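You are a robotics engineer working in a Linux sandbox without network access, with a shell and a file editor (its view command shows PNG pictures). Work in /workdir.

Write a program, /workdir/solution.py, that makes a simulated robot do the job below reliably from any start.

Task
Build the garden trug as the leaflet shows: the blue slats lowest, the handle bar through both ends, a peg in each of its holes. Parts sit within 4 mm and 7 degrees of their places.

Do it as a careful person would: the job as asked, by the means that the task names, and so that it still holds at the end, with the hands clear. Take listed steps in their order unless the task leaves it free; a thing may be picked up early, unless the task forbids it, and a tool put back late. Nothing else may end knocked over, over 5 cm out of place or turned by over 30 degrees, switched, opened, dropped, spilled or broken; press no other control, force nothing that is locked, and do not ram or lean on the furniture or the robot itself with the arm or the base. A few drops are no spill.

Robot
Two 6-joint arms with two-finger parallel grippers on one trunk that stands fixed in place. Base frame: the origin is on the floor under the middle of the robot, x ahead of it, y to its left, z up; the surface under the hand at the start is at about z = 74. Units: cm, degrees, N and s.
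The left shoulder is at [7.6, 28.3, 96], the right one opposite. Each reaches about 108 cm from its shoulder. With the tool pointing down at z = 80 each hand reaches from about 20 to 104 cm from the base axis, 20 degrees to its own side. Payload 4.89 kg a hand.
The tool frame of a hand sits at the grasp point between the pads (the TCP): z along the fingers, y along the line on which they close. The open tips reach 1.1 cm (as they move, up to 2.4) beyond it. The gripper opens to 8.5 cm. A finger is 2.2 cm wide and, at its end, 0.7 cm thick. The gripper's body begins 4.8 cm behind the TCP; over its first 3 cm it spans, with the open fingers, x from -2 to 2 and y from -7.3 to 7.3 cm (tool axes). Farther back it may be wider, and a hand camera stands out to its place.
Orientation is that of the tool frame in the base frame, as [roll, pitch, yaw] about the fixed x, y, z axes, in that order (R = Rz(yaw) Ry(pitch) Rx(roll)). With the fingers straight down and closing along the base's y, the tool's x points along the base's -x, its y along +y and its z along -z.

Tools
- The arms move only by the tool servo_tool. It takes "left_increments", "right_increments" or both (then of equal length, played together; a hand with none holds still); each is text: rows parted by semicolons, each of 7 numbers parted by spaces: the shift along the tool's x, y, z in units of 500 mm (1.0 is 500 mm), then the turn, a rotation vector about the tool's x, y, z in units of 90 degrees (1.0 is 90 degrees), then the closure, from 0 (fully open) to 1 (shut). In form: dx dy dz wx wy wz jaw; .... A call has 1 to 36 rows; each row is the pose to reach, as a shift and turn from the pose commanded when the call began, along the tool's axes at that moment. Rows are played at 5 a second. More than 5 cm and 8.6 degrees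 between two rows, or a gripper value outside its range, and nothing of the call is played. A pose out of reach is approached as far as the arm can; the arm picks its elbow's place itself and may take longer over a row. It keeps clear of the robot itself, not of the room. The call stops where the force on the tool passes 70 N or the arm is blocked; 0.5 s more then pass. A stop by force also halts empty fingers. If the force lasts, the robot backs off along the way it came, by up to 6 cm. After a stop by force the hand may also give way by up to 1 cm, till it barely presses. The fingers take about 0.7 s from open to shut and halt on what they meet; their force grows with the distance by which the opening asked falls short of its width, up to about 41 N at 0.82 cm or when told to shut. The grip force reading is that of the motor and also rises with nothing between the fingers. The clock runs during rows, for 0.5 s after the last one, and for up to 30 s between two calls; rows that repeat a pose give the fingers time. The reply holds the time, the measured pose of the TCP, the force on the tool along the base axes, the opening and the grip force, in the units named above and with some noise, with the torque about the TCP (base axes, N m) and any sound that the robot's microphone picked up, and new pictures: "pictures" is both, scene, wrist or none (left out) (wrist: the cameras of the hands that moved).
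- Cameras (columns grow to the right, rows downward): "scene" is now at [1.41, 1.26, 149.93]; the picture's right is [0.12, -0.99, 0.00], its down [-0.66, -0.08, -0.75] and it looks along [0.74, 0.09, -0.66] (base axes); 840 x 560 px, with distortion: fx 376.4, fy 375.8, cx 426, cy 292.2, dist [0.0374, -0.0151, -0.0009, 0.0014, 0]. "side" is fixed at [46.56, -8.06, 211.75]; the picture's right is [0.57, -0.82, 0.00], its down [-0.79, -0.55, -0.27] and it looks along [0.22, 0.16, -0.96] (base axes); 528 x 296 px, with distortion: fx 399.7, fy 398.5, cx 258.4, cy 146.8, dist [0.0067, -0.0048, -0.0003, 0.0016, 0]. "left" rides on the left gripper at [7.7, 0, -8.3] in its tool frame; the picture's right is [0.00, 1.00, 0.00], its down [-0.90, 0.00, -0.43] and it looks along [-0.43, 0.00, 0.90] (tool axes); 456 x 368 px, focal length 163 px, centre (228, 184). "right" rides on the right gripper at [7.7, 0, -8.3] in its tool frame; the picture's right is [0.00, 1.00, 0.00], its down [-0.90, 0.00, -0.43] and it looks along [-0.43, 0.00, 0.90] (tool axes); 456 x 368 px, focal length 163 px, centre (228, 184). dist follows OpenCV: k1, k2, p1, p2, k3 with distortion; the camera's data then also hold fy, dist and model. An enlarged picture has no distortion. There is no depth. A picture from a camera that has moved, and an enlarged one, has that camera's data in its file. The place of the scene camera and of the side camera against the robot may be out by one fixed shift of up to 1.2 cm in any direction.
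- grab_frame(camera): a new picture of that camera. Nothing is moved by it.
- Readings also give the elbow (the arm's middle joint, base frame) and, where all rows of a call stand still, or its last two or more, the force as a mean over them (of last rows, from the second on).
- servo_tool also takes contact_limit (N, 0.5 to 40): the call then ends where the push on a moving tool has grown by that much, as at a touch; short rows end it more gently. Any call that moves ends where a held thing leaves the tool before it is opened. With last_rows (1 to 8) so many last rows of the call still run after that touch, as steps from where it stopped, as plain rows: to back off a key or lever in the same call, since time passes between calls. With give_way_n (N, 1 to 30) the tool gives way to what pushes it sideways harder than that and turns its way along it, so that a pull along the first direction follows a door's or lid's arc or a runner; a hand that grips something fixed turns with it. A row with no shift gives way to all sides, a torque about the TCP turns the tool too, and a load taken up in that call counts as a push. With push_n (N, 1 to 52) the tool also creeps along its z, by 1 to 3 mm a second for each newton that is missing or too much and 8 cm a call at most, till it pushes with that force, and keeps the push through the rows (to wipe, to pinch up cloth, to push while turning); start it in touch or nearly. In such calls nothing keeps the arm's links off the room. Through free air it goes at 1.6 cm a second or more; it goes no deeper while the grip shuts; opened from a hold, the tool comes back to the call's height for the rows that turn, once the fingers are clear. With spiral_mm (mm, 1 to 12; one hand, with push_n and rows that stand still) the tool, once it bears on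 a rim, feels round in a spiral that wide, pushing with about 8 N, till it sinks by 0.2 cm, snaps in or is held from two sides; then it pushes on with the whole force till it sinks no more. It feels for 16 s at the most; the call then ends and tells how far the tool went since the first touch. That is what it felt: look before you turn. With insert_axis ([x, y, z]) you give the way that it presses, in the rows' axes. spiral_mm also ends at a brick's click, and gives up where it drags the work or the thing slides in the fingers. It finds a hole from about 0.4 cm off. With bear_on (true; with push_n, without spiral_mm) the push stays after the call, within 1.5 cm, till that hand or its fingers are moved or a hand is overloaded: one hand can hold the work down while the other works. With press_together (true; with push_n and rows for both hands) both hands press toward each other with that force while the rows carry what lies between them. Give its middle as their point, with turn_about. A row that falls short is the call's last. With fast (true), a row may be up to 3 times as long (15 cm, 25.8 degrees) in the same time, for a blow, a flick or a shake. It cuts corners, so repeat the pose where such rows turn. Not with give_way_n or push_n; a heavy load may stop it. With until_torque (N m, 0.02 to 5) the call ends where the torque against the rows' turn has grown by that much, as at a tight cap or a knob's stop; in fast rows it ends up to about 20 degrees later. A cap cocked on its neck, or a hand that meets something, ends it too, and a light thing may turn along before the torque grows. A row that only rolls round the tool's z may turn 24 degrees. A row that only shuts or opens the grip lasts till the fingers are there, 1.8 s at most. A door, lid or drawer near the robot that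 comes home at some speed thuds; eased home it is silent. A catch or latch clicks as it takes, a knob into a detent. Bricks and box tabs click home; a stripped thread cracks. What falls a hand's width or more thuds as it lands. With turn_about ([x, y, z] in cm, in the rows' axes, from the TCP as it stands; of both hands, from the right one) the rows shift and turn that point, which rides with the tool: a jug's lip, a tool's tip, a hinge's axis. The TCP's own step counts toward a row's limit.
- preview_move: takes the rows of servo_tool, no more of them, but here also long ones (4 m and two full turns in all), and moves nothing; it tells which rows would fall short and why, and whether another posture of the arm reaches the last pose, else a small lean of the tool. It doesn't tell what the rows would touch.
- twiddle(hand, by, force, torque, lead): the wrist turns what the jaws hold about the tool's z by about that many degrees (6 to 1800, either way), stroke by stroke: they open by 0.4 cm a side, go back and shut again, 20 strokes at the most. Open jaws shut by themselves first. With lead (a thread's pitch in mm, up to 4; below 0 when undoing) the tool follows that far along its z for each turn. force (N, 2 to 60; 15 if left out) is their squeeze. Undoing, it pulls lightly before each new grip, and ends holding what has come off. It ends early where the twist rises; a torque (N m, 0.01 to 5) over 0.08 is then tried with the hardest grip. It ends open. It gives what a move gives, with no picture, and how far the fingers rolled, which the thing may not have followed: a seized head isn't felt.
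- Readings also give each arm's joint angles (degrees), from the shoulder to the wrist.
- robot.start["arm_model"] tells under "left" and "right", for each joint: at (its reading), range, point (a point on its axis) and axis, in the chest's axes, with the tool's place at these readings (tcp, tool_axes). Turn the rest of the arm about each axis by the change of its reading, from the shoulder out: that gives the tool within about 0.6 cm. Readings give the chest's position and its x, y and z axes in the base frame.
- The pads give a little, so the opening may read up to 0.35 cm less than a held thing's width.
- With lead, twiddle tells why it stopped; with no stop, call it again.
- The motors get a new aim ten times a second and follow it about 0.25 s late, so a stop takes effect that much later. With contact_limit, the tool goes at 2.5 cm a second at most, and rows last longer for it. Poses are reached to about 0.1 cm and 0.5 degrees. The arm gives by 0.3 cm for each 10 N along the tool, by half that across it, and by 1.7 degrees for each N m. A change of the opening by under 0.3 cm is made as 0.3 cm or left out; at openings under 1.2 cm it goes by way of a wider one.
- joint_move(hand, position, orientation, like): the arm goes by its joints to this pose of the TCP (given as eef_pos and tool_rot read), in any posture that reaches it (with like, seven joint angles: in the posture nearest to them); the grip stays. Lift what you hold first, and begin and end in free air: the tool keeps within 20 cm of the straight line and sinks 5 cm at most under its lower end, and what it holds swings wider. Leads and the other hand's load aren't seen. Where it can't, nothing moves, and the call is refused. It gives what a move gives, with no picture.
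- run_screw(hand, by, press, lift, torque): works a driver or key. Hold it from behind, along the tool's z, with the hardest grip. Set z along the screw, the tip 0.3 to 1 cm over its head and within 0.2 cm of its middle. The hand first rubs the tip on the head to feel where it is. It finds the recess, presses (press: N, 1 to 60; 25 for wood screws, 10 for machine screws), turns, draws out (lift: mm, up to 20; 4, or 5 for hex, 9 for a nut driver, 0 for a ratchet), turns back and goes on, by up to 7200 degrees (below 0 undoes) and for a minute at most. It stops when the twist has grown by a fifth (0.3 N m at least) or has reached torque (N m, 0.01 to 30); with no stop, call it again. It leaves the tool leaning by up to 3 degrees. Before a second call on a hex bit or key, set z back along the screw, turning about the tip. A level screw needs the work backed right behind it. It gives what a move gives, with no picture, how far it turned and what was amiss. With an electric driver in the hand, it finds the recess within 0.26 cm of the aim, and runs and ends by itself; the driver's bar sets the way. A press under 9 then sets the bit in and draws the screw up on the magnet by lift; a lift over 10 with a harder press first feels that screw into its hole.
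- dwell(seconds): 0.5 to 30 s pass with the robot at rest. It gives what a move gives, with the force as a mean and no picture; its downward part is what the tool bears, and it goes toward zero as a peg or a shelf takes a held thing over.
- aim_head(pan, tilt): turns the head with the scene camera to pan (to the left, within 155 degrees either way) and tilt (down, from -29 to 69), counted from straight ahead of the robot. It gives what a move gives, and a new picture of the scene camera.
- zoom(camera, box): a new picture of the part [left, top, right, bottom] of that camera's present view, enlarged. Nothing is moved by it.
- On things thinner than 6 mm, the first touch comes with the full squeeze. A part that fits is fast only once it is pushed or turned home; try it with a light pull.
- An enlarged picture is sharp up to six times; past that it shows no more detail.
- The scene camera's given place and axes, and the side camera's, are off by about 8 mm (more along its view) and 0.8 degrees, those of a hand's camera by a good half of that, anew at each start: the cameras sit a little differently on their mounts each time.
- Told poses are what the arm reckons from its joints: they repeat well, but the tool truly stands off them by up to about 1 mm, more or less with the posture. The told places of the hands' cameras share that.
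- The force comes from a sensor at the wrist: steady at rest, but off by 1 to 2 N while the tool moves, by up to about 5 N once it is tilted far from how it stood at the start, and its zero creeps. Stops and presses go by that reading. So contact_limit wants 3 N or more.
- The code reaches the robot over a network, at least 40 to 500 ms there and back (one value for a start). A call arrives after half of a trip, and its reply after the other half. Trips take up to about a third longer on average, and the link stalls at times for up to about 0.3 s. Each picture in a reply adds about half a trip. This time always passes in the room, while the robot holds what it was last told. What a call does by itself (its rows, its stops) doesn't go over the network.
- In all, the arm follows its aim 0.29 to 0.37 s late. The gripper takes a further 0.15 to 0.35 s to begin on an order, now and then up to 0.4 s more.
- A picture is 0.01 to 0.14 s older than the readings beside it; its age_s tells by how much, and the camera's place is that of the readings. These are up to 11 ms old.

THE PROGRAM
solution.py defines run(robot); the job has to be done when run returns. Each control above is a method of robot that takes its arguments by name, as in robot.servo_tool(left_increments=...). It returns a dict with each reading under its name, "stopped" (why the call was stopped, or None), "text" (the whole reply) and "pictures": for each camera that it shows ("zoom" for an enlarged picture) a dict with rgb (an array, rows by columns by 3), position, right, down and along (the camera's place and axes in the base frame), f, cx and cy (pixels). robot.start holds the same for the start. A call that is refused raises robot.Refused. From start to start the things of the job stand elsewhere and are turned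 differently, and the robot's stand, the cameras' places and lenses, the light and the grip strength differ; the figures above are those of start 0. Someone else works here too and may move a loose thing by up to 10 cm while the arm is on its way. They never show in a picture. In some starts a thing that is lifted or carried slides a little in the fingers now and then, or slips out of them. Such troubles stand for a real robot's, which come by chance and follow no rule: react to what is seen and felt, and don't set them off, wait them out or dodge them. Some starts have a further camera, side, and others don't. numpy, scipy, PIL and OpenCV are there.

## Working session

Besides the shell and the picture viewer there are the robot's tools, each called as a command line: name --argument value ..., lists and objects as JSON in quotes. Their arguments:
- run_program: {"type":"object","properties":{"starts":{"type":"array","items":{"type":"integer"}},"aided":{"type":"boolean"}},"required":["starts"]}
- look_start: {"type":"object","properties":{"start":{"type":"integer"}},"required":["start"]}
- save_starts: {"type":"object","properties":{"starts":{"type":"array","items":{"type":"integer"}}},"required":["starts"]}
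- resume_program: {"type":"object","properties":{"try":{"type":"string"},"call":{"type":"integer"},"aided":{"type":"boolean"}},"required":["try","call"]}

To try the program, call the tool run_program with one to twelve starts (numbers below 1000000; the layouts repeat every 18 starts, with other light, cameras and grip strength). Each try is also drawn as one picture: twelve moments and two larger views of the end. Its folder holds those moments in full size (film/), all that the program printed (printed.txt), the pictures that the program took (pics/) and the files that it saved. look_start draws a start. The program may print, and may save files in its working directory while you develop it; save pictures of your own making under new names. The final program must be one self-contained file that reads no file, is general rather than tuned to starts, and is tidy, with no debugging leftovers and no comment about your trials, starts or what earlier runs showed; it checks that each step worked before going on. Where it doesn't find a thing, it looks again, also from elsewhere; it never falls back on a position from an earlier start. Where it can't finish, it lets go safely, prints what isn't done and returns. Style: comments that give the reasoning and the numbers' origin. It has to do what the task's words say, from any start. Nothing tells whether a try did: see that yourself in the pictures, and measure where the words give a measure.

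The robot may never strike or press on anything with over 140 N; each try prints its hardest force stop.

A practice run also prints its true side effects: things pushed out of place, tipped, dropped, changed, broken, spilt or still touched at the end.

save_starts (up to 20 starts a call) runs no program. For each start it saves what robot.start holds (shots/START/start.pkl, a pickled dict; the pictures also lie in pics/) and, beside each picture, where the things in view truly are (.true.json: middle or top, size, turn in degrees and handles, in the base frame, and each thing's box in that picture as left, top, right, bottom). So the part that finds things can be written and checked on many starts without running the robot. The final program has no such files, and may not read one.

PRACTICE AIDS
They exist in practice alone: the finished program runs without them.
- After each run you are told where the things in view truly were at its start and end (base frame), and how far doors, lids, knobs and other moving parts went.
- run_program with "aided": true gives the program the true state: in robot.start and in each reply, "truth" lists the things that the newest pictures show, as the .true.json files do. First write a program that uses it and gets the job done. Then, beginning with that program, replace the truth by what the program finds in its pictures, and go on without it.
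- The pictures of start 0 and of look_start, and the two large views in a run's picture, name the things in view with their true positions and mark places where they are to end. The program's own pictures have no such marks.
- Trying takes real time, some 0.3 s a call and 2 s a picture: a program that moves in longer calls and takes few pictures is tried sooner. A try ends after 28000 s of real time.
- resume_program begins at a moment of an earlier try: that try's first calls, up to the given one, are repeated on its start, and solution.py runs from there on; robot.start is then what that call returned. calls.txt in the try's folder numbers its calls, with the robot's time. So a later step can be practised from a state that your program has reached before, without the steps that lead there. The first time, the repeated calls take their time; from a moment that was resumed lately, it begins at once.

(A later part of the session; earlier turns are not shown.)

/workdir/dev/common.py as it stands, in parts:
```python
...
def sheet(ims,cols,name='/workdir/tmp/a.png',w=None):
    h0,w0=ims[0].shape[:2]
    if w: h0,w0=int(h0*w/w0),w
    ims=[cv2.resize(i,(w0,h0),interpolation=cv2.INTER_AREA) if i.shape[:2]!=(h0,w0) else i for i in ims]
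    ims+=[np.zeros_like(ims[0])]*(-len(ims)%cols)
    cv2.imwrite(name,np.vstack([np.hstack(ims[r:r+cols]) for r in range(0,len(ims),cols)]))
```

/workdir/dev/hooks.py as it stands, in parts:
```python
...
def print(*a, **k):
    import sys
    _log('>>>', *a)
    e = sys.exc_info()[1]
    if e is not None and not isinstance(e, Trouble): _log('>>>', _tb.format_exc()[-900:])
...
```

View /workdir/tmp/m110.jpg

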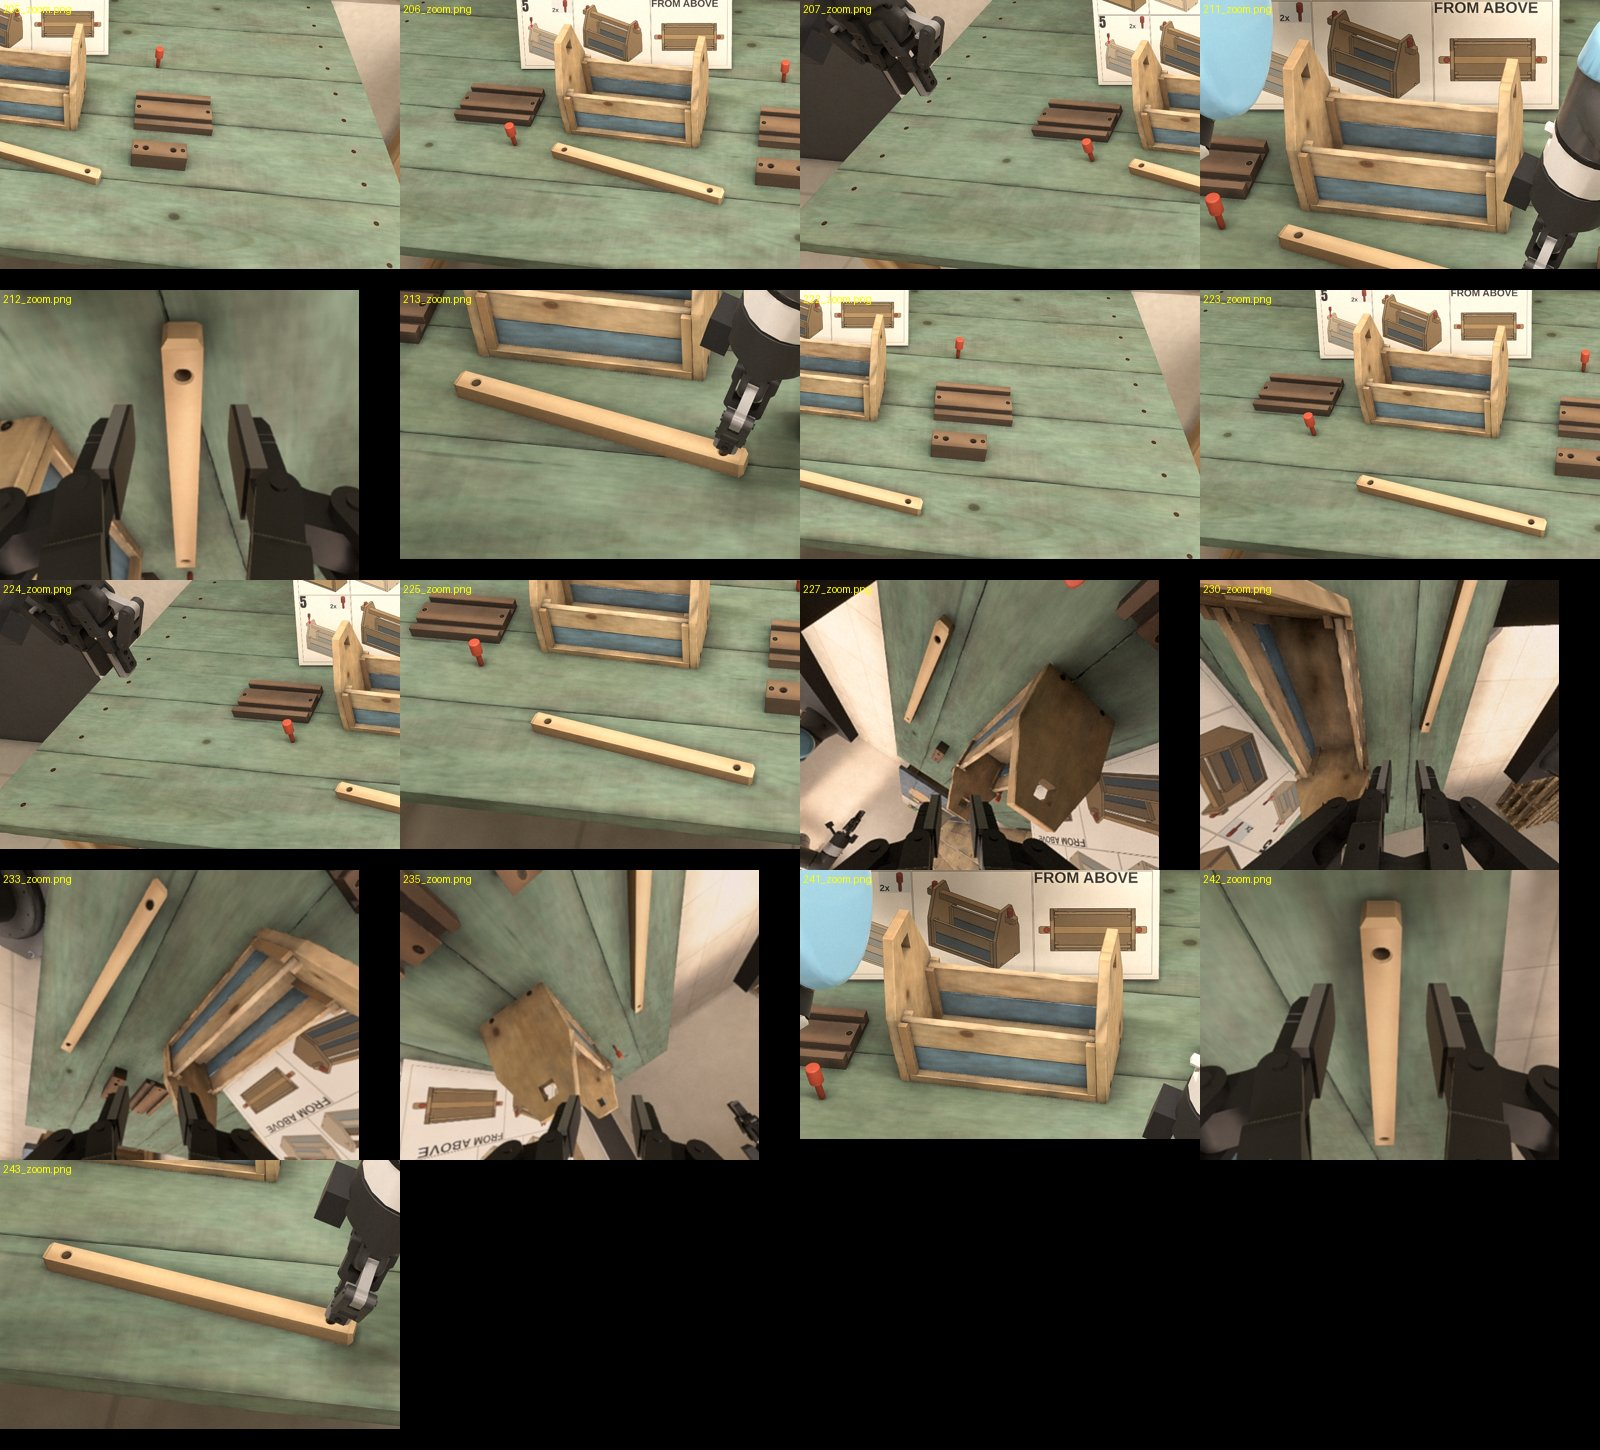

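run_program --starts '[112,113,114,115,116,117,118,119,120,121,122,123]'

```text
start 112: the program ran to its end; ended at 755 s after 353 calls; force stops 0; side effects: none; picture: runs/024_start112/film.png
truly, at the start (base frame, cm): trug frame middle [73.1, 17.5, 83.0], turned -93.0 degrees; side slat middle [74.6, 47.5, 76.5], turned -90.0 degrees; side slat middle [74.6, -7.5, 76.5], turned -90.0 degrees; side slat middle [79.4, 47.5, 76.5], turned -90.0 degrees; side slat middle [79.4, -7.5, 76.5], turned -90.0 degrees; handle bar middle [56.6, -0.9, 75.0], turned 68.0 degrees; locking peg middle [83.6, 33.2, 76.5], turned 52.0 degrees; locking peg middle [85.1, 3.0, 76.5], turned 136.0 degrees; leaflet middle [98.9, 20.9, 87.3], turned -88.0 degrees
truly, at the end (base frame, cm): trug frame middle [73.1, 17.5, 83.0], turned -93.0 degrees; side slat middle [77.8, 17.3, 77.1], turned 87.0 degrees; side slat middle [68.4, 17.8, 77.1], turned -93.0 degrees; side slat middle [77.8, 17.3, 80.9], turned 87.0 degrees; side slat middle [68.4, 17.7, 80.9], turned -93.0 degrees; handle bar middle [73.1, 17.6, 88.9], turned -93.0 degrees; locking peg middle [73.7, 30.5, 89.6], turned 156.0 degrees; locking peg middle [72.5, 4.5, 89.6], turned -151.0 degrees
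Trouble: the bar is not where it was.

start 113: the program ran to its end; ended at 707 s after 276 calls; force stops 0; side effects: none; picture: runs/024_start113/film.png
truly, at the start (base frame, cm): trug frame middle [78.7, 16.1, 83.0], turned -87.0 degrees; side slat middle [74.6, 42.5, 76.5], turned -90.0 degrees; side slat middle [74.6, -12.5, 76.5], turned -90.0 degrees; side slat middle [79.4, 42.5, 76.5], turned -90.0 degrees; side slat middle [79.4, -12.5, 76.5], turned -90.0 degrees; handle bar middle [54.9, 21.4, 75.0], turned 88.0 degrees; locking peg middle [83.0, -4.7, 76.5], turned 93.0 degrees; locking peg middle [64.2, 8.3, 76.5], turned -134.0 degrees
truly, at the end (base frame, cm): trug frame middle [78.7, 16.1, 83.0], turned -87.0 degrees; side slat middle [83.3, 16.4, 77.1], turned 93.0 degrees; side slat middle [73.9, 15.8, 77.1], turned 93.0 degrees; side slat middle [83.3, 16.4, 80.9], turned 93.0 degrees; side slat middle [73.9, 15.8, 80.9], turned 93.0 degrees; handle bar middle [78.6, 16.1, 88.9], turned -87.0 degrees; locking peg middle [77.9, 29.0, 89.6], turned -22.0 degrees; locking peg middle [79.3, 3.1, 89.6], turned 155.0 degrees

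start 114: the program ran to its end; ended at 728 s after 320 calls; force stops 0; side effects: none; picture: runs/024_start114/film.png
truly, at the start (base frame, cm): trug frame middle [79.1, 22.0, 83.0], turned -90.0 degrees; side slat middle [79.6, 47.5, 76.5], turned -90.0 degrees; side slat middle [79.6, -7.5, 76.5], turned -90.0 degrees; side slat middle [84.4, 47.5, 76.5], turned -90.0 degrees; side slat middle [84.4, -7.5, 76.5], turned -90.0 degrees; handle bar middle [66.3, 24.9, 75.0], turned -102.0 degrees; locking peg middle [91.5, -6.9, 76.5], turned -28.0 degrees; locking peg middle [89.6, 5.6, 76.5], turned 142.0 degrees
truly, at the end (base frame, cm): trug frame middle [79.2, 22.0, 83.0], turned -90.0 degrees; side slat middle [83.9, 21.9, 77.1], turned 90.0 degrees; side slat middle [74.5, 21.9, 77.1], turned 90.0 degrees; side slat middle [83.9, 22.0, 80.9], turned 90.0 degrees; side slat middle [74.4, 21.9, 80.9], turned 90.0 degrees; handle bar middle [79.1, 22.0, 88.9], turned -90.0 degrees; locking peg middle [79.1, 9.1, 89.6], turned 46.0 degrees; locking peg middle [79.1, 35.0, 89.6], turned 11.0 degrees
Trouble: the blue slat slipped out of the left hand.

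start 115: the program ran to its end; ended at 807 s after 365 calls; force stops 0; side effects: none; picture: runs/024_start115/film.png
truly, at the start (base frame, cm): trug frame middle [74.0, 12.6, 83.0], turned -93.0 degrees; side slat middle [74.6, 37.5, 76.5], turned -90.0 degrees; side slat middle [74.6, -17.5, 76.5], turned -90.0 degrees; side slat middle [79.4, 37.5, 76.5], turned -90.0 degrees; side slat middle [79.4, -17.5, 76.5], turned -90.0 degrees; handle bar middle [60.8, 19.8, 75.0], turned -104.0 degrees; locking peg middle [83.1, 1.3, 76.5], turned 67.0 degrees; locking peg middle [60.7, -2.2, 76.5], turned -81.0 degrees; leaflet middle [98.0, 20.7, 87.3], turned -94.0 degrees
truly, at the end (base frame, cm): trug frame middle [74.0, 12.5, 83.0], turned -93.0 degrees; side slat middle [78.7, 12.4, 77.1], turned 87.0 degrees; side slat middle [69.3, 12.9, 77.1], turned -93.0 degrees; side slat middle [78.7, 12.4, 80.9], turned 87.0 degrees; side slat middle [69.3, 12.8, 80.9], turned -93.0 degrees; handle bar middle [74.0, 12.6, 88.9], turned -93.0 degrees; locking peg middle [73.2, -0.4, 89.6], turned 44.0 degrees; locking peg middle [74.6, 25.6, 89.6], turned 40.0 degrees
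Trouble: the blue slat slipped out of the right hand.
Trouble: the bar slipped out of the right hand.

start 116: the program ran to its end; ended at 1096 s after 447 calls; force stops 0; side effects: none; picture: runs/024_start116/film.png
truly, at the start (base frame, cm): trug frame middle [75.9, 13.6, 83.0], turned -107.0 degrees; side slat middle [74.6, 42.5, 76.5], turned -90.0 degrees; side slat middle [74.6, -12.5, 76.5], turned -90.0 degrees; side slat middle [79.4, 42.5, 76.5], turned -90.0 degrees; side slat middle [79.4, -12.5, 76.5], turned -90.0 degrees; handle bar middle [59.3, 34.9, 75.0], turned 79.0 degrees; locking peg middle [62.7, -2.8, 76.5], turned 147.0 degrees; locking peg middle [58.7, 12.3, 76.5], turned -87.0 degrees
truly, at the end (base frame, cm): trug frame middle [69.0, 14.9, 83.0], turned -100.0 degrees; side slat middle [77.8, 15.6, 74.4], turned 81.0 degrees; side slat middle [73.7, 14.2, 77.1], turned -100.0 degrees; side slat middle [79.4, 42.5, 76.5], turned -90.0 degrees; side slat middle [79.4, -12.5, 76.5], turned -90.0 degrees; handle bar middle [59.3, 34.9, 75.0], turned 79.0 degrees; locking peg middle [62.7, -2.8, 76.5], turned 147.0 degrees; locking peg middle [58.7, 12.3, 76.5], turned -87.0 degrees
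Trouble: the frame is not where it was.
Trouble: the blue slat slipped out of the left hand.
Trouble: the blue slat met something on its way in.
Trouble: the blue slat met something on its way in.
Trouble: the blue slat met something on its way in.
Trouble: the blue slat does not come in line with its place.
Trouble: the blue slat met something on its way in.
Trouble: the blue slat met something on its way in.
Trouble: the blue slat met something on its way in.
Trouble: the blue slat met something on its way in.
Trouble: the blue slat met something on its way in.
Trouble: the blue slat met something on its way in.
Trouble: the blue slat met something on its way in.
Trouble: the blue slat met something on its way in.
Trouble: the blue slat slipped out of the left hand.
Trouble: the blue slat met something on its way in.
Trouble: the blue slat met something on its way in.
Not done: a blue slat in its groove.
Not done: a plain slat on a blue one.
Not done: a plain slat on a blue one.
Not done: the bar through both ends.
Not done: a peg in the bar.
Not done: a peg in the bar.

start 117: the program ran to its end; ended at 3928 s after 1289 calls; force stops 0; side effects: none; picture: runs/024_start117/film.png
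truly, at the start (base frame, cm): trug frame middle [91.1, 17.6, 83.0], turned -83.0 degrees; side slat middle [89.6, 47.5, 76.5], turned -90.0 degrees; side slat middle [89.6, -7.5, 76.5], turned -90.0 degrees; side slat middle [94.4, 47.5, 76.5], turned -90.0 degrees; side slat middle [94.4, -7.5, 76.5], turned -90.0 degrees; handle bar middle [70.4, 22.8, 75.0], turned 84.0 degrees; locking peg middle [78.6, 15.5, 76.5], turned -129.0 degrees; locking peg middle [83.3, -13.5, 76.5], turned -171.0 degrees
truly, at the end (base frame, cm): trug frame middle [98.3, 21.9, 83.0], turned -84.0 degrees; side slat middle [74.2, -6.0, 75.9], turned -90.0 degrees; side slat middle [89.6, -7.5, 76.5], turned -90.0 degrees; side slat middle [94.4, 47.5, 76.5], turned -90.0 degrees; side slat middle [94.4, -7.5, 76.5], turned -90.0 degrees; handle bar middle [70.4, 22.8, 75.0], turned 84.0 degrees; locking peg middle [78.6, 15.5, 76.5], turned -129.0 degrees; locking peg middle [83.3, -13.5, 76.5], turned -171.0 degrees
Trouble: the cameras do not agree on where the frame stands.
Not done: a blue slat in its groove.
Not done: a blue slat in its groove.
Not done: a plain slat on a blue one.
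Not done: a plain slat on a blue one.
Not done: the bar through both ends.
Not done: a peg in the bar.
Not done: a peg in the bar.

start 118: the program ran to its end; ended at 840 s after 292 calls; force stops 0; side effects: none; picture: runs/024_start118/film.png
truly, at the start (base frame, cm): trug frame middle [82.0, 9.3, 83.0], turned 96.0 degrees; side slat middle [79.6, 37.5, 76.5], turned -90.0 degrees; side slat middle [79.6, -17.5, 76.5], turned -90.0 degrees; side slat middle [84.4, 37.5, 76.5], turned -90.0 degrees; side slat middle [84.4, -17.5, 76.5], turned -90.0 degrees; handle bar middle [62.1, 5.8, 75.0], turned -61.0 degrees; locking peg middle [64.2, -15.2, 76.5], turned 6.0 degrees; locking peg middle [93.7, -17.1, 76.5], turned -36.0 degrees
truly, at the end (base frame, cm): trug frame middle [82.0, 9.3, 83.0], turned 96.0 degrees; side slat middle [92.5, 13.7, 74.4], turned -96.0 degrees; side slat middle [86.6, 9.7, 77.1], turned -84.0 degrees; side slat middle [84.4, 37.5, 76.5], turned -90.0 degrees; side slat middle [84.4, -17.5, 76.5], turned -90.0 degrees; handle bar middle [62.1, 5.8, 75.0], turned -61.0 degrees; locking peg middle [64.2, -15.2, 76.5], turned 6.0 degrees; locking peg middle [93.7, -17.1, 76.5], turned -36.0 degrees
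Trouble: the blue slat slipped out of the left hand.
Trouble: no hand can get at the blue slat.
Trouble: the fingers met something on the way down to the blue slat.
Trouble: no hand can get at the blue slat.
Trouble: the fingers met something on the way down to the blue slat.
Trouble: the fingers met something on the way down to the blue slat.
Trouble: the fingers met something on the way down to the blue slat.
Trouble: the fingers met something on the way down to the blue slat.
Trouble: the fingers met something on the way down to the blue slat.
Trouble: the fingers met something on the way down to the blue slat.
Trouble: no hand can get at the blue slat.
Not done: a blue slat in its groove.
Not done: a plain slat on a blue one.
Not done: a plain slat on a blue one.
Not done: the bar through both ends.
Not done: a peg in the bar.
Not done: a peg in the bar.

start 119: the program ran to its end; ended at 943 s after 364 calls; force stops 0; side effects: none; picture: runs/024_start119/film.png
truly, at the start (base frame, cm): trug frame middle [85.4, 22.2, 83.0], turned -90.0 degrees; side slat middle [84.6, 52.5, 76.5], turned -90.0 degrees; side slat middle [84.6, -2.5, 76.5], turned -90.0 degrees; side slat middle [89.4, 52.5, 76.5], turned -90.0 degrees; side slat middle [89.4, -2.5, 76.5], turned -90.0 degrees; handle bar middle [68.8, 10.4, 75.0], turned -86.0 degrees; locking peg middle [73.5, 17.4, 76.5], turned -34.0 degrees; locking peg middle [73.3, 13.6, 76.5], turned 168.0 degrees
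truly, at the end (base frame, cm): trug frame middle [85.4, 22.2, 83.0], turned -90.0 degrees; side slat middle [90.1, 22.2, 77.1], turned -90.0 degrees; side slat middle [80.7, 22.1, 77.1], turned 91.0 degrees; side slat middle [90.0, 22.2, 80.9], turned 90.0 degrees; side slat middle [80.7, 22.1, 80.9], turned 90.0 degrees; handle bar middle [85.4, 22.2, 88.9], turned -90.0 degrees; locking peg middle [85.5, 9.2, 89.6], turned -105.0 degrees; locking peg middle [85.3, 35.1, 89.6], turned 136.0 degrees
Trouble: the peg slipped out of the left hand.
Trouble: the peg slipped out of the left hand.

start 120: the program ran to its end; ended at 654 s after 290 calls; force stops 0; side effects: none; picture: runs/024_start120/film.png
truly, at the start (base frame, cm): trug frame middle [74.0, 20.0, 83.0], turned -90.0 degrees; side slat middle [74.6, 47.5, 76.5], turned -90.0 degrees; side slat middle [74.6, -7.5, 76.5], turned -90.0 degrees; side slat middle [79.4, 47.5, 76.5], turned -90.0 degrees; side slat middle [79.4, -7.5, 76.5], turned -90.0 degrees; handle bar middle [64.0, 20.6, 75.0], turned 86.0 degrees; locking peg middle [55.4, 12.1, 76.5], turned 72.0 degrees; locking peg middle [82.6, 12.1, 76.5], turned 145.0 degrees
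truly, at the end (base frame, cm): trug frame middle [74.0, 20.0, 83.0], turned -90.0 degrees; side slat middle [78.7, 20.0, 77.1], turned 90.0 degrees; side slat middle [69.4, 20.1, 77.1], turned -90.0 degrees; side slat middle [78.7, 20.0, 80.9], turned 90.0 degrees; side slat middle [69.3, 20.1, 80.9], turned -90.0 degrees; handle bar middle [74.1, 20.0, 88.9], turned -90.0 degrees; locking peg middle [74.1, 33.0, 89.6], turned 175.0 degrees; locking peg middle [74.0, 7.1, 89.6], turned 50.0 degrees

start 121: the program ran to its end; ended at 665 s after 298 calls; force stops 0; side effects: none; picture: runs/024_start121/film.png
truly, at the start (base frame, cm): trug frame middle [83.3, 21.3, 83.0], turned -92.0 degrees; side slat middle [84.6, 47.5, 76.5], turned -90.0 degrees; side slat middle [84.6, -7.5, 76.5], turned -90.0 degrees; side slat middle [89.4, 47.5, 76.5], turned -90.0 degrees; side slat middle [89.4, -7.5, 76.5], turned -90.0 degrees; handle bar middle [72.6, 25.5, 75.0], turned -89.0 degrees; locking peg middle [95.1, 20.5, 76.5], turned 56.0 degrees; locking peg middle [99.3, -11.9, 76.5], turned -94.0 degrees
truly, at the end (base frame, cm): trug frame middle [83.0, 21.1, 83.0], turned -93.0 degrees; side slat middle [87.6, 20.8, 77.1], turned 87.0 degrees; side slat middle [78.2, 21.3, 77.1], turned 87.0 degrees; side slat middle [87.6, 20.9, 80.9], turned 87.0 degrees; side slat middle [78.3, 21.5, 80.9], turned -93.0 degrees; handle bar middle [83.0, 21.1, 88.9], turned -93.0 degrees; locking peg middle [83.7, 34.1, 89.6], turned -9.0 degrees; locking peg middle [82.3, 8.2, 89.6], turned -18.0 degrees

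start 122: the program ran to its end; ended at 668 s after 304 calls; force stops 0; side effects: none; picture: runs/024_start122/film.png
truly, at the start (base frame, cm): trug frame middle [86.4, 22.0, 83.0], turned -101.0 degrees; side slat middle [84.6, 47.5, 76.5], turned -90.0 degrees; side slat middle [84.6, -7.5, 76.5], turned -90.0 degrees; side slat middle [89.4, 47.5, 76.5], turned -90.0 degrees; side slat middle [89.4, -7.5, 76.5], turned -90.0 degrees; handle bar middle [67.4, 30.5, 75.0], turned 98.0 degrees; locking peg middle [74.3, 21.7, 76.5], turned 32.0 degrees; locking peg middle [75.4, 3.8, 76.5], turned -93.0 degrees
truly, at the end (base frame, cm): trug frame middle [86.4, 22.0, 83.0], turned -102.0 degrees; side slat middle [91.0, 21.2, 77.1], turned -101.0 degrees; side slat middle [81.8, 23.0, 77.1], turned -101.0 degrees; side slat middle [90.9, 21.1, 80.9], turned -102.0 degrees; side slat middle [81.8, 22.9, 80.9], turned -102.0 degrees; handle bar middle [86.3, 22.1, 88.9], turned 79.0 degrees; locking peg middle [88.9, 34.9, 89.6], turned 112.0 degrees; locking peg middle [83.7, 9.4, 89.6], turned -180.0 degrees

start 123: the program ran to its end; ended at 865 s after 364 calls; force stops 0; side effects: none; picture: runs/024_start123/film.png
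truly, at the start (base frame, cm): trug frame middle [79.5, 10.9, 83.0], turned -90.0 degrees; side slat middle [84.6, 37.5, 76.5], turned -90.0 degrees; side slat middle [84.6, -17.5, 76.5], turned -90.0 degrees; side slat middle [89.4, 37.5, 76.5], turned -90.0 degrees; side slat middle [89.4, -17.5, 76.5], turned -90.0 degrees; handle bar middle [71.0, 10.0, 75.0], turned -90.0 degrees; locking peg middle [64.0, -3.1, 76.5], turned 164.0 degrees; locking peg middle [93.5, 0.2, 76.5], turned 16.0 degrees
truly, at the end (base frame, cm): trug frame middle [79.5, 10.9, 83.0], turned -90.0 degrees; side slat middle [84.2, 10.9, 77.1], turned 90.0 degrees; side slat middle [74.8, 10.9, 77.1], turned 90.0 degrees; side slat middle [84.1, 10.9, 80.9], turned 90.0 degrees; side slat middle [74.7, 10.8, 80.9], turned -90.0 degrees; handle bar middle [79.5, 10.9, 88.9], turned 90.0 degrees; locking peg middle [79.6, -2.1, 89.6], turned -134.0 degrees; locking peg middle [79.4, 23.8, 89.6], turned 14.0 degrees
Trouble: the plain slat slipped out of the left hand.
Trouble: the peg slipped out of the left hand.
```

View /workdir/runs/024_start116/film.png

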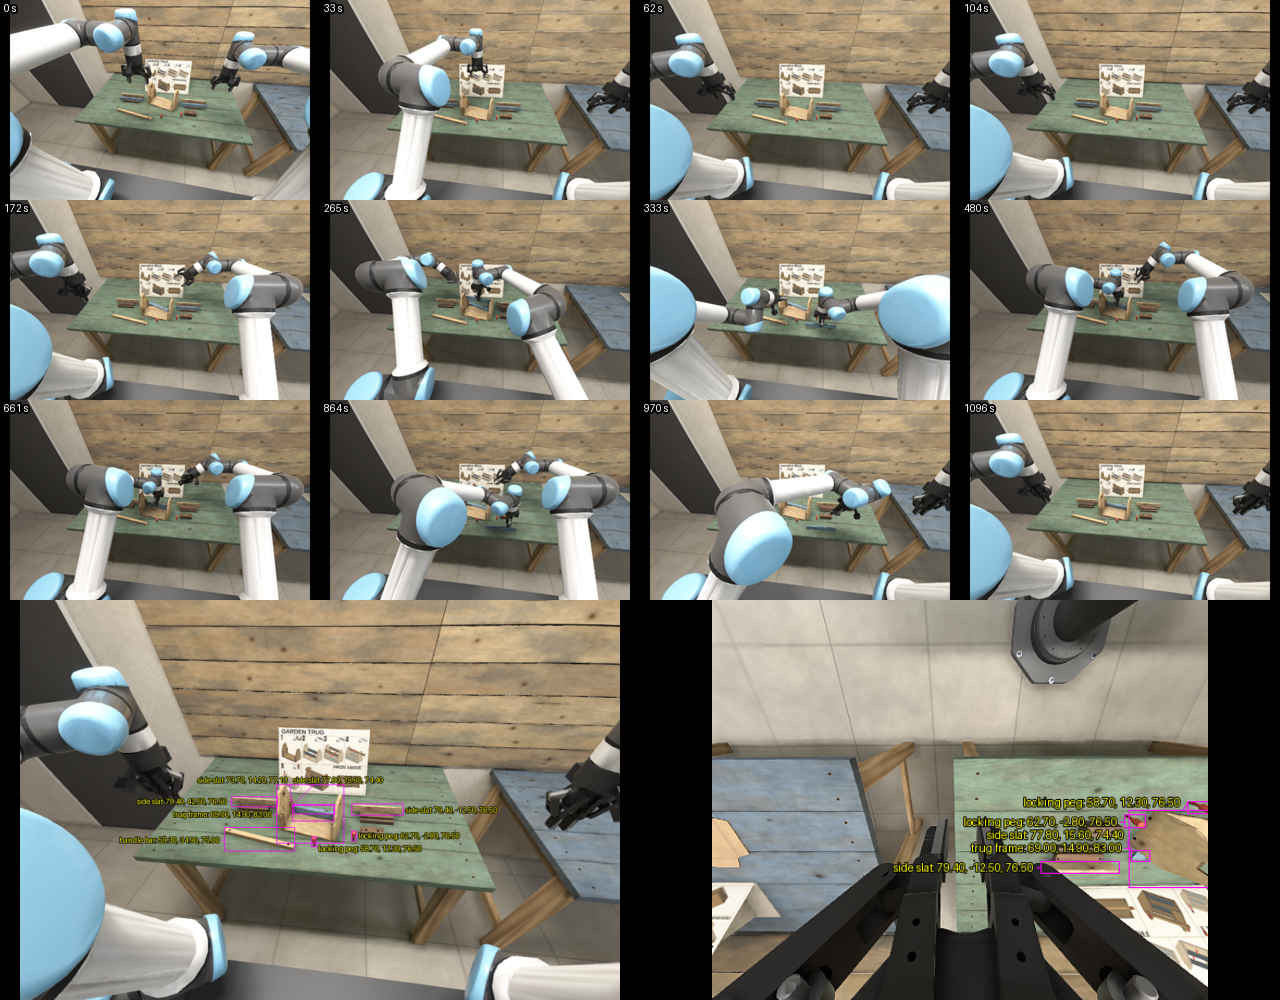

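View /workdir/runs/024_start118/film.png

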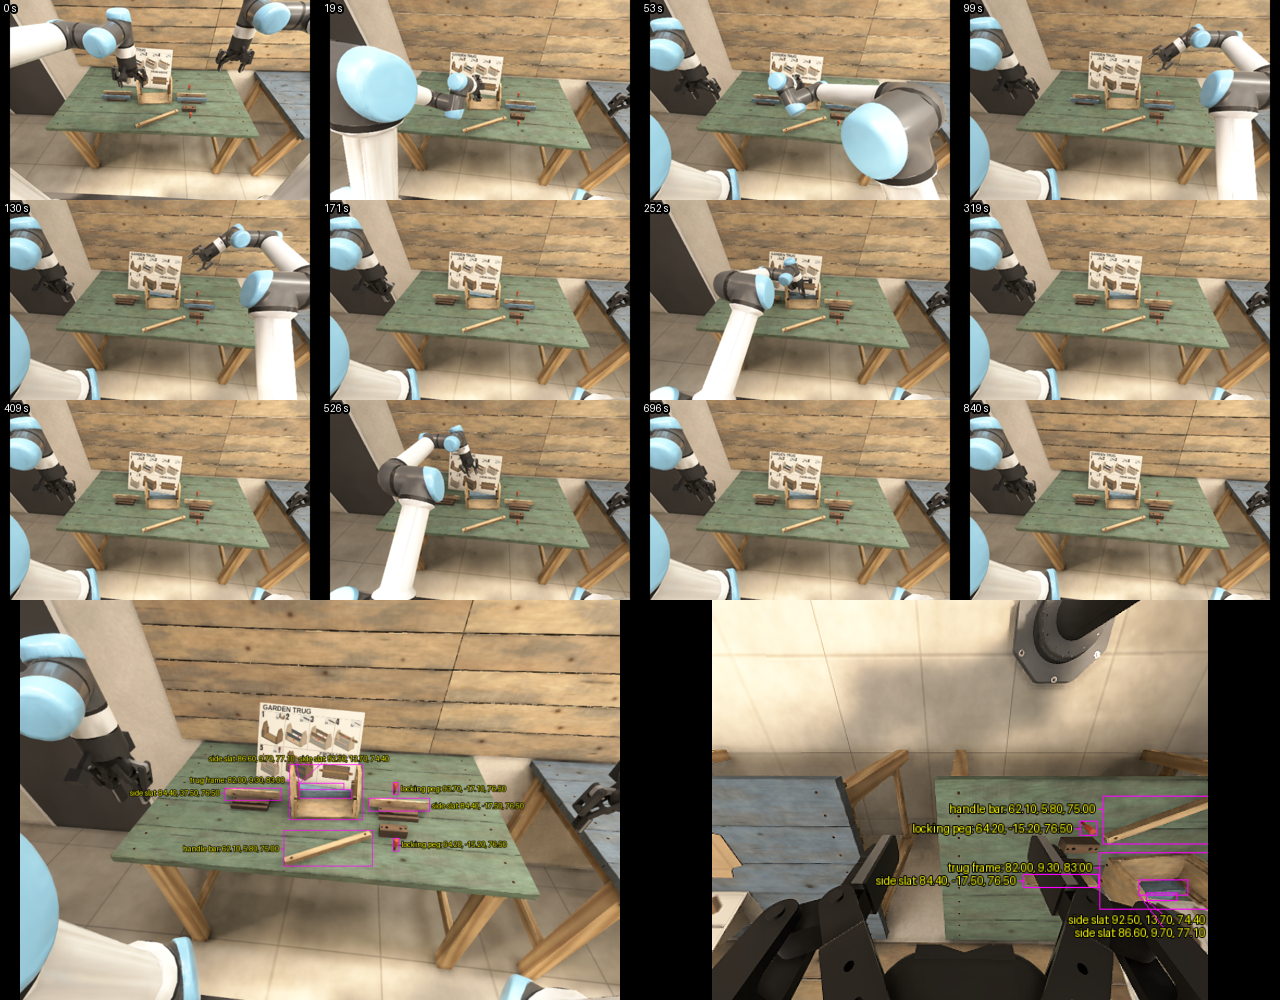

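```bash
cd /workdir; cat dev/debug.py dev/hooks.py dev/world.py dev/lg.sh; ls dev
```

```text
# ======================= development only =======================
import time as _time, pickle as _pickle, traceback as _tb, os as _os
np.set_printoptions(precision=2, suppress=True, linewidth=200)
_D = dict(n=0, truth={}, calls=0, t=0.0, job=None, cpu=_time.process_time())
import builtins as _b
_LOG = open('log.txt', 'w')
def _log(*a):
    _b.print(f"[{_D['calls']:3d} {_D['t']:5.0f}s]", *a, flush=True, file=_LOG)
    if a[0] == '>>>' or _os.getcwd().startswith('/workdir/tmp'): _b.print(f"[{_D['calls']:3d}]", *a)
def _overlay(v, things, others, h=420):
    k = h / v.size[1]
    im = cv2.resize(np.ascontiguousarray(v.picture['rgb'][:, :, ::-1]).astype(np.uint8), None, fx=k, fy=k, interpolation=cv2.INTER_CUBIC if k > 1 else cv2.INTER_AREA)
    for t in things:
        i = t.shape.edges_seen(put(inv(t.pose), v.shot.pose[:3, 3])); X = put(t.pose, t.shape.points[i] + .02 * (t.shape.face_a[i] + t.shape.face_b[i]))
        if not len(X): continue
        X = X[v.shows(X, [o for o in (*things, *others) if o is not t])]
        for u in v.project(X)[0]: cv2.circle(im, tuple(np.round(((u + .5) * k - .5) * 8).astype(int)), 5, (255, 0, 255) if t.shape is FRAME else (255, 255, 0), -1, cv2.LINE_AA, 3)
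    return im
def _save(tag, views, things, others):
    _D['n'] += 1
    ims = [_overlay(v, things, others) for v in views]
    rows = [np.hstack(ims[r:r + 3]) for r in range(0, len(ims), 3)]; w = max(r.shape[1] for r in rows)
    name = f"o{_D['n']:03d}_{tag}.jpg"
    cv2.imwrite(name, np.vstack([np.pad(r, ((0, 0), (0, w - r.shape[1]), (0, 0))) for r in rows]), [cv2.IMWRITE_JPEG_QUALITY, 88]); return name
def _fmt(T): return f"{T[:3,3]} rpy{Rotation.from_matrix(T[:3,:3]).as_euler('xyz',degrees=True).round(1)}"
_fit0 = fit
def fit(views, things, unknowns, others, *a, **k):
    import sys
    before = [t.pose.copy() for t in things]
    r = _fit0(views, things, unknowns, others, *a, **k)
    who = sys._getframe(1).f_code.co_name
    moved = [differ(t.shape, b, t.pose) for t, b in zip(things, before)]
    quiet = who == 'confirm' and all(v.shot.camera.name == 'scene' for v in views) and moved[0] < 0.3 and r[things[0]] > 0.8
    if not quiet and who != 'best_fit':
        name = _save(who, views, things, others)
        _log(' fit', name, ' | '.join(f"{t.name} {r[t]:.2f} d{m:.2f} {_fmt(t.pose) if who!='measure' else ''}" for t, m in zip(things, moved)))
    return r
def _wrap(cls, name, before=None, after=None):
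    f = getattr(cls, name)
    def g(self, *a, **k):
        if before: before(self, *a, **k)
        t0 = _time.process_time(); r = f(self, *a, **k)
        if after: after(self, r, _time.process_time() - t0, *a, **k)
        return r
    setattr(cls, name, g)
class _Robot:
    def __init__(self, r): self.r, self.start, self.Refused = r, r.start, r.Refused; self.see(r.start)
    def see(self, rep):
        _D['t'] = rep.get('time', _D['t']); _D['last'] = rep
        if rep.get('truth'): _D['truth'] = rep['truth']
    def __getattr__(self, n):
        f = getattr(self.r, n)
        def g(**k):
            _D['calls'] += 1; rep = f(**k); self.see(rep)
            if rep.get('stopped'): _log('  STOP', n, rep['stopped'], [(h, rep[h + '_wrist_force'], rep[h + '_width']) for h in HANDS])
            for line in rep.get('text', '').split('\n'):
                if any(w in line.lower() for w in ('sound', 'heard', 'thud', 'click', 'short', 'microphone')): _log('  TEXT', line)
            return rep
        return g
def _cal(s, r, dt):
    _log('calibrated', [(c.name, between(np.eye(4), c.error)) for c in (s.rig.head, *[a.camera for a in s.rig.arms])], 'level', round(s.room.level, 3))
_wrap(Sight, 'calibrate', after=_cal)

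class _P(_pickle.Pickler):
    def persistent_id(self, o):
        if isinstance(o, Shape):
            for n, v in globals().items():
                if v is o: return ('shape', n)
        if isinstance(o, type) and globals().get(o.__name__) is o: return ('shape', o.__name__)
        if isinstance(o, _Robot): return ('robot', {k: v for k, v in o.start.items()})
def _dump(tag, **extra):
    _D['dumps'] = _D.get('dumps', 0) + 1
    if _D['dumps'] > 24: return
    for v in extra.get('views', ()): v.masks = None; v.__dict__.pop('rgb', None)
    import sys, types
    m = sys.modules.setdefault(__name__, types.ModuleType(__name__))
    for n, v in list(globals().items()):
        if isinstance(v, type) and not hasattr(m, n): setattr(m, n, v)
    try:
        with open(f"d{_D['calls']:04d}_{tag}.pkl", 'wb') as f: _P(f).dump(dict(job=_D['job'], **extra))
    except Exception as e: _log('dump failed', repr(e))
def _plan(s, r, dt, part):
    _log('plan', part.name, part.middle, '->', s.place.pose[:3, 3], f'{r[0]:.2f}', *((r[1].name, r[2].use, _fmt(r[2].tool), 'direct' if r[4] else 'INDIRECT') if len(r) > 2 else ()), f'cpu {dt:.1f}')
_wrap(Planner, 'pick_up', after=_plan)
_wrap(Planner, 'meeting', after=lambda s, r, dt, *g: _log('meeting', r and (_fmt(r[0]), _fmt(r[2].tool)), f'cpu {dt:.1f}'))
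_wrap(Planner, 'resting_pose', after=lambda s, r, dt, g: _log('resting', r is not None and _fmt(r), f'cpu {dt:.1f}'))
_wrap(Room, 'outlook', after=lambda s, r, dt, arm, *a, **k: _log('outlook' if r else 'NO VIEW', arm.name, _fmt(arm.pose), f'cpu {dt:.1f}'))
def _meas(s, r, dt, arm, place):
    _log('  measured', (inv(place.pose) @ nearest_twin(place.shape, arm.load.pose, place.pose))[:3, 3], 'F', arm.force, 'w', arm.opening)
_wrap(Job, 'measure', after=_meas)
_wrap(Job, 'close_on', after=lambda s, r, dt, arm, *a: _log('took', arm.name, arm.opening, arm.force))
_wrap(Job, 'guide', after=lambda s, r, dt, arm, goal, *a, **k: _log('  guided', between(goal, arm.load.pose), arm.force))
_wrap(Job, 'note_seat', after=lambda s, r, dt, part, place: r and _log('SEATED', part.name, between(place.pose, part.pose)))
_wrap(Room, 'route', after=lambda s, r, dt, arm, goal, *a, **k: (dt > 3 or r is None or arm.load) and _log('  route', arm.name, None if r is None else [T[:3, 3].round().tolist() for T in r], f'cpu {dt:.1f}'))
def _bf(s, r, dt, thing, starts, views, *a, **k):
    import sys
    who = sys._getframe(2).f_code.co_name
    if who == 'fitted': _log('   cand', round(r, 2), _fmt(thing.pose))
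    elif dt > 1.0 or r < 0.8 or who == 'take_stock': _log('  best_fit', who, thing.name, round(r, 2), _fmt(thing.pose), _save(who, views, [thing], s.room.things), f'cpu {dt:.1f}')
_wrap(Sight, 'best_fit', after=_bf)
_wrap(Search, 'lack', after=lambda s, r, dt, T: r > 0.08 and _log('   lack', s.shape.colour, round(r, 3), T[:3, 3]))
def _rec(s, r, dt, part, views, spot, hints):
    _log('RECOGNISE', part.name, np.array(spot), part.pose is not None and _fmt(part.pose), _save('recognise', views, [part] if part.pose is not None else [], s.room.things), f'cpu {dt:.1f}')
_wrap(Sight, 'recognise', before=lambda s, part, views, spot, hints: _dump('rec', part=part, views=views, spot=spot, hints=hints), after=_rec)
_wrap(Job, '__init__', after=lambda s, *a: _D.update(job=s))
_wrap(Room, 'route', after=lambda s, r, dt, arm, goal, *a, **k: r is None and _dump('route', arm=arm, goal=goal))
_wrap(Planner, 'pick_up', after=lambda s, r, dt, part: r[0] > 17 and _dump('pick', part=part, place=s.place))
_wrap(Sight, 'lose', before=lambda s, part: _log('lose', part.name, _fmt(part.pose)))
def print(*a, **k):
    import sys
    _log('>>>', *a)
    e = sys.exc_info()[1]
    if e is not None and not isinstance(e, Trouble): _log('>>>', _tb.format_exc()[-900:])
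_run0 = run
def run(robot):
    try: _run0(_Robot(robot))
    except Exception: print(_tb.format_exc()[-700:])
    _log('cpu', round(_time.process_time() - _D['cpu']))
_wrap(Planner, 'push', after=lambda s, r, dt, part: _log('PUSH', part.name, _fmt(part.pose), r and (r[0].name, _fmt(r[1]), r[2][:3, 3]), f'cpu {dt:.1f}'))
"""Offline worlds from the saved truths."""
import sys; sys.path.insert(0,'/workdir/dev')
from lib import *
import pickle,json,glob,time
np.set_printoptions(precision=1,suppress=True,linewidth=180)
class R:
    class Refused(Exception): pass
def world(n):
    r=R();r.start=pickle.load(open(f'/workdir/shots/{n}/start.pkl','rb'));job=Job(r);s,room=job.sight,job.room
    th={}
    for f in glob.glob(f'/workdir/shots/{n}/pics/*.true.json'):
        for t in json.load(open(f))['things']: th[(t['name'],*t['centre'])]=t
    th=list(th.values());at=lambda t,z:shift(*t['centre'][:2],z)@turn('z',t['yaw'])
    sl=sorted([t for t in th if t['name']=='side slat'],key=lambda t:t['centre'][0]);bx=sl[0]['centre'][0];ys=sorted(t['centre'][1] for t in sl)
    room.table=Thing('table',Shape([box((bx-28,bx+42),(ys[0]-35,ys[-1]+37),(-3,0))],step=10),shift(z=74))
    s.enter(s.frame,at([t for t in th if t['name']=='trug frame'][0],74))
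    for p,t in zip([p for p in s.parts if 'slat' in p.name],sl):
        s.enter(p,at(t,76.5));room.things.append(Thing('rack',RACK,at(t,74)))
    s.enter(job.bar,at([t for t in th if t['name']=='handle bar'][0],75))
    for p,t in zip(s.parts[5:],[t for t in th if t['name']=='locking peg']): s.enter(p,at(t,76.5))
    s.enter(s.block,shift(bx-8.7,ys[0]+2.5,74)@turn('z',90))
    s.enter(s.leaflet,shift(max(bx+15,s.frame.pose[0,3]+13),s.frame.pose[1,3]+3,74)@turn('z',-90))
    for a in job.rig.arms: a.pose=a.aim=a.rest
    return job

class U(pickle.Unpickler):
    def persistent_load(s,p):
        if p[0]=='shape': return globals()[p[1]]
        r=R();r.start=p[1];return r
def undump(f): return U(open(glob.glob('/workdir/runs/'+f+'*.pkl')[0],'rb')).load()
def fmt(T): return f"{T[:3,3]} rpy{Rotation.from_matrix(T[:3,:3]).as_euler('xyz',degrees=True).round()}"
#!/bin/bash
# lg.sh RUN FROM TO [exclude]
awk -v a=$2 -v b=$3 '{n=substr($0,2); sub(/^ +/,"",n); n=n+0; if(n>=a&&n<=b) print}' /workdir/runs/$1/log.txt | grep -v -E "${4:-outlook|guided|_measure|cand}" | sed -e 's/  */ /g' | cut -c1-${5:-170}
build.sh
cal0.py
cal1.py
collect1.py
colstat.py
common.py
debug.py
e1.py
e10.py
e11.py
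e12.py
e13.py
e14.py
e15.py
e16.py
e17.py
e18.py
e19.py
e2.py
e20.py
e21.py
e22.py
e23.py
e3.py
e4.py
e5.py
e6.py
e7.py
e8.py
e9.py
ed.py
explore1.py
force_drop.py
force_push.py
force_rand.py
force_seat.py
geo_fit.py
geo_fit2.py
hooks.py
lg.sh
lib.py
look_hand.py
only_bar.py
replay.py
servo_test.py
show.sh
stack.py
t_a.py
t_b.py
t_body.py
t_c.py
t_col.py
t_col2.py
t_dbg.py
t_det.py
t_ev.py
t_h.py
t_hand.py
t_i.py
t_lost.py
t_m.py
t_mask.py
t_plan.py
t_r4.py
t_r5.py
t_risk.py
t_roll.py
t_roll2.py
t_route.py
t_routes.py
t_show.py
t_x.py
t_y.py
world.py
```

```bash
cd /workdir; cat > dev/sheet.py <<'EOF'
import sys,glob,os
from PIL import Image, ImageDraw
run,a,b=sys.argv[1],int(sys.argv[2]),int(sys.argv[3]);step=int(sys.argv[4]) if len(sys.argv)>4 else 1
fs=[f for f in sorted(glob.glob(f'/workdir/runs/{run}/pics/*_zoom.png'),key=lambda f:int(os.path.basename(f).split('_')[0])) if a<=int(os.path.basename(f).split('_')[0])<=b][::step][:25]
W=Image.new('RGB',(5*380,((len(fs)+4)//5)*280))
for k,f in enumerate(fs):
    im=Image.open(f).convert('RGB');im.thumbnail((380,280));ImageDraw.Draw(im).text((3,3),os.path.basename(f)[:-9],fill=(255,255,0));W.paste(im,(k%5*380,k//5*280))
W.save('/workdir/tmp/sheet.jpg',quality=85);print(W.size,len(fs))
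EOF
ls runs/024_start116/pics | grep png | tr '\n' ' ' | sed 's/_zoom.png//g'; python3 dev/sheet.py 024_start116 100 185
```

```text
000_left.png 000_right.png 000_scene.png 000_side.png 004_scene.png 005 008 009 011 014_scene.png 015 018 021 024 027 032 033 036 039 043 046 047_scene.png 048 049 050 051 052 054 055 061 062 063 076 077 078 079 082 086 089 092 098 099 100 107 108 109 113 114 115 119 122 123 124 127 128 129 135 138 139 140 142 143 144 148 150 151 152 154 155 156 159 160 161 163 164 165 175 176 177 178 181 183 187 189 195 196 197 204 205 206 210 211 212 216 218 219 220 224 225 226 230 232 233 234 236 237 238 241 243 244 245 248 249 250 262 263 264 265 268 270 273 275 281 282 283 290 291 292 295 296 297 300 301 302 307 309 310 311 314 315 316 319 321 322 323 325 326 327 330 332 333 334 337 338 339 353 354 355 356 358 362 365 367 373 374 375 383 384 385 386 388 391 394 396 402 403 404 411 412 413 416 417 418 421 422 423 428 437 438 439 440 442 446 449 451 456 457 458 466 467 468 472 473 474 478 480 481 482 485 486 487 493 494 495 (1900, 1400) 25
```

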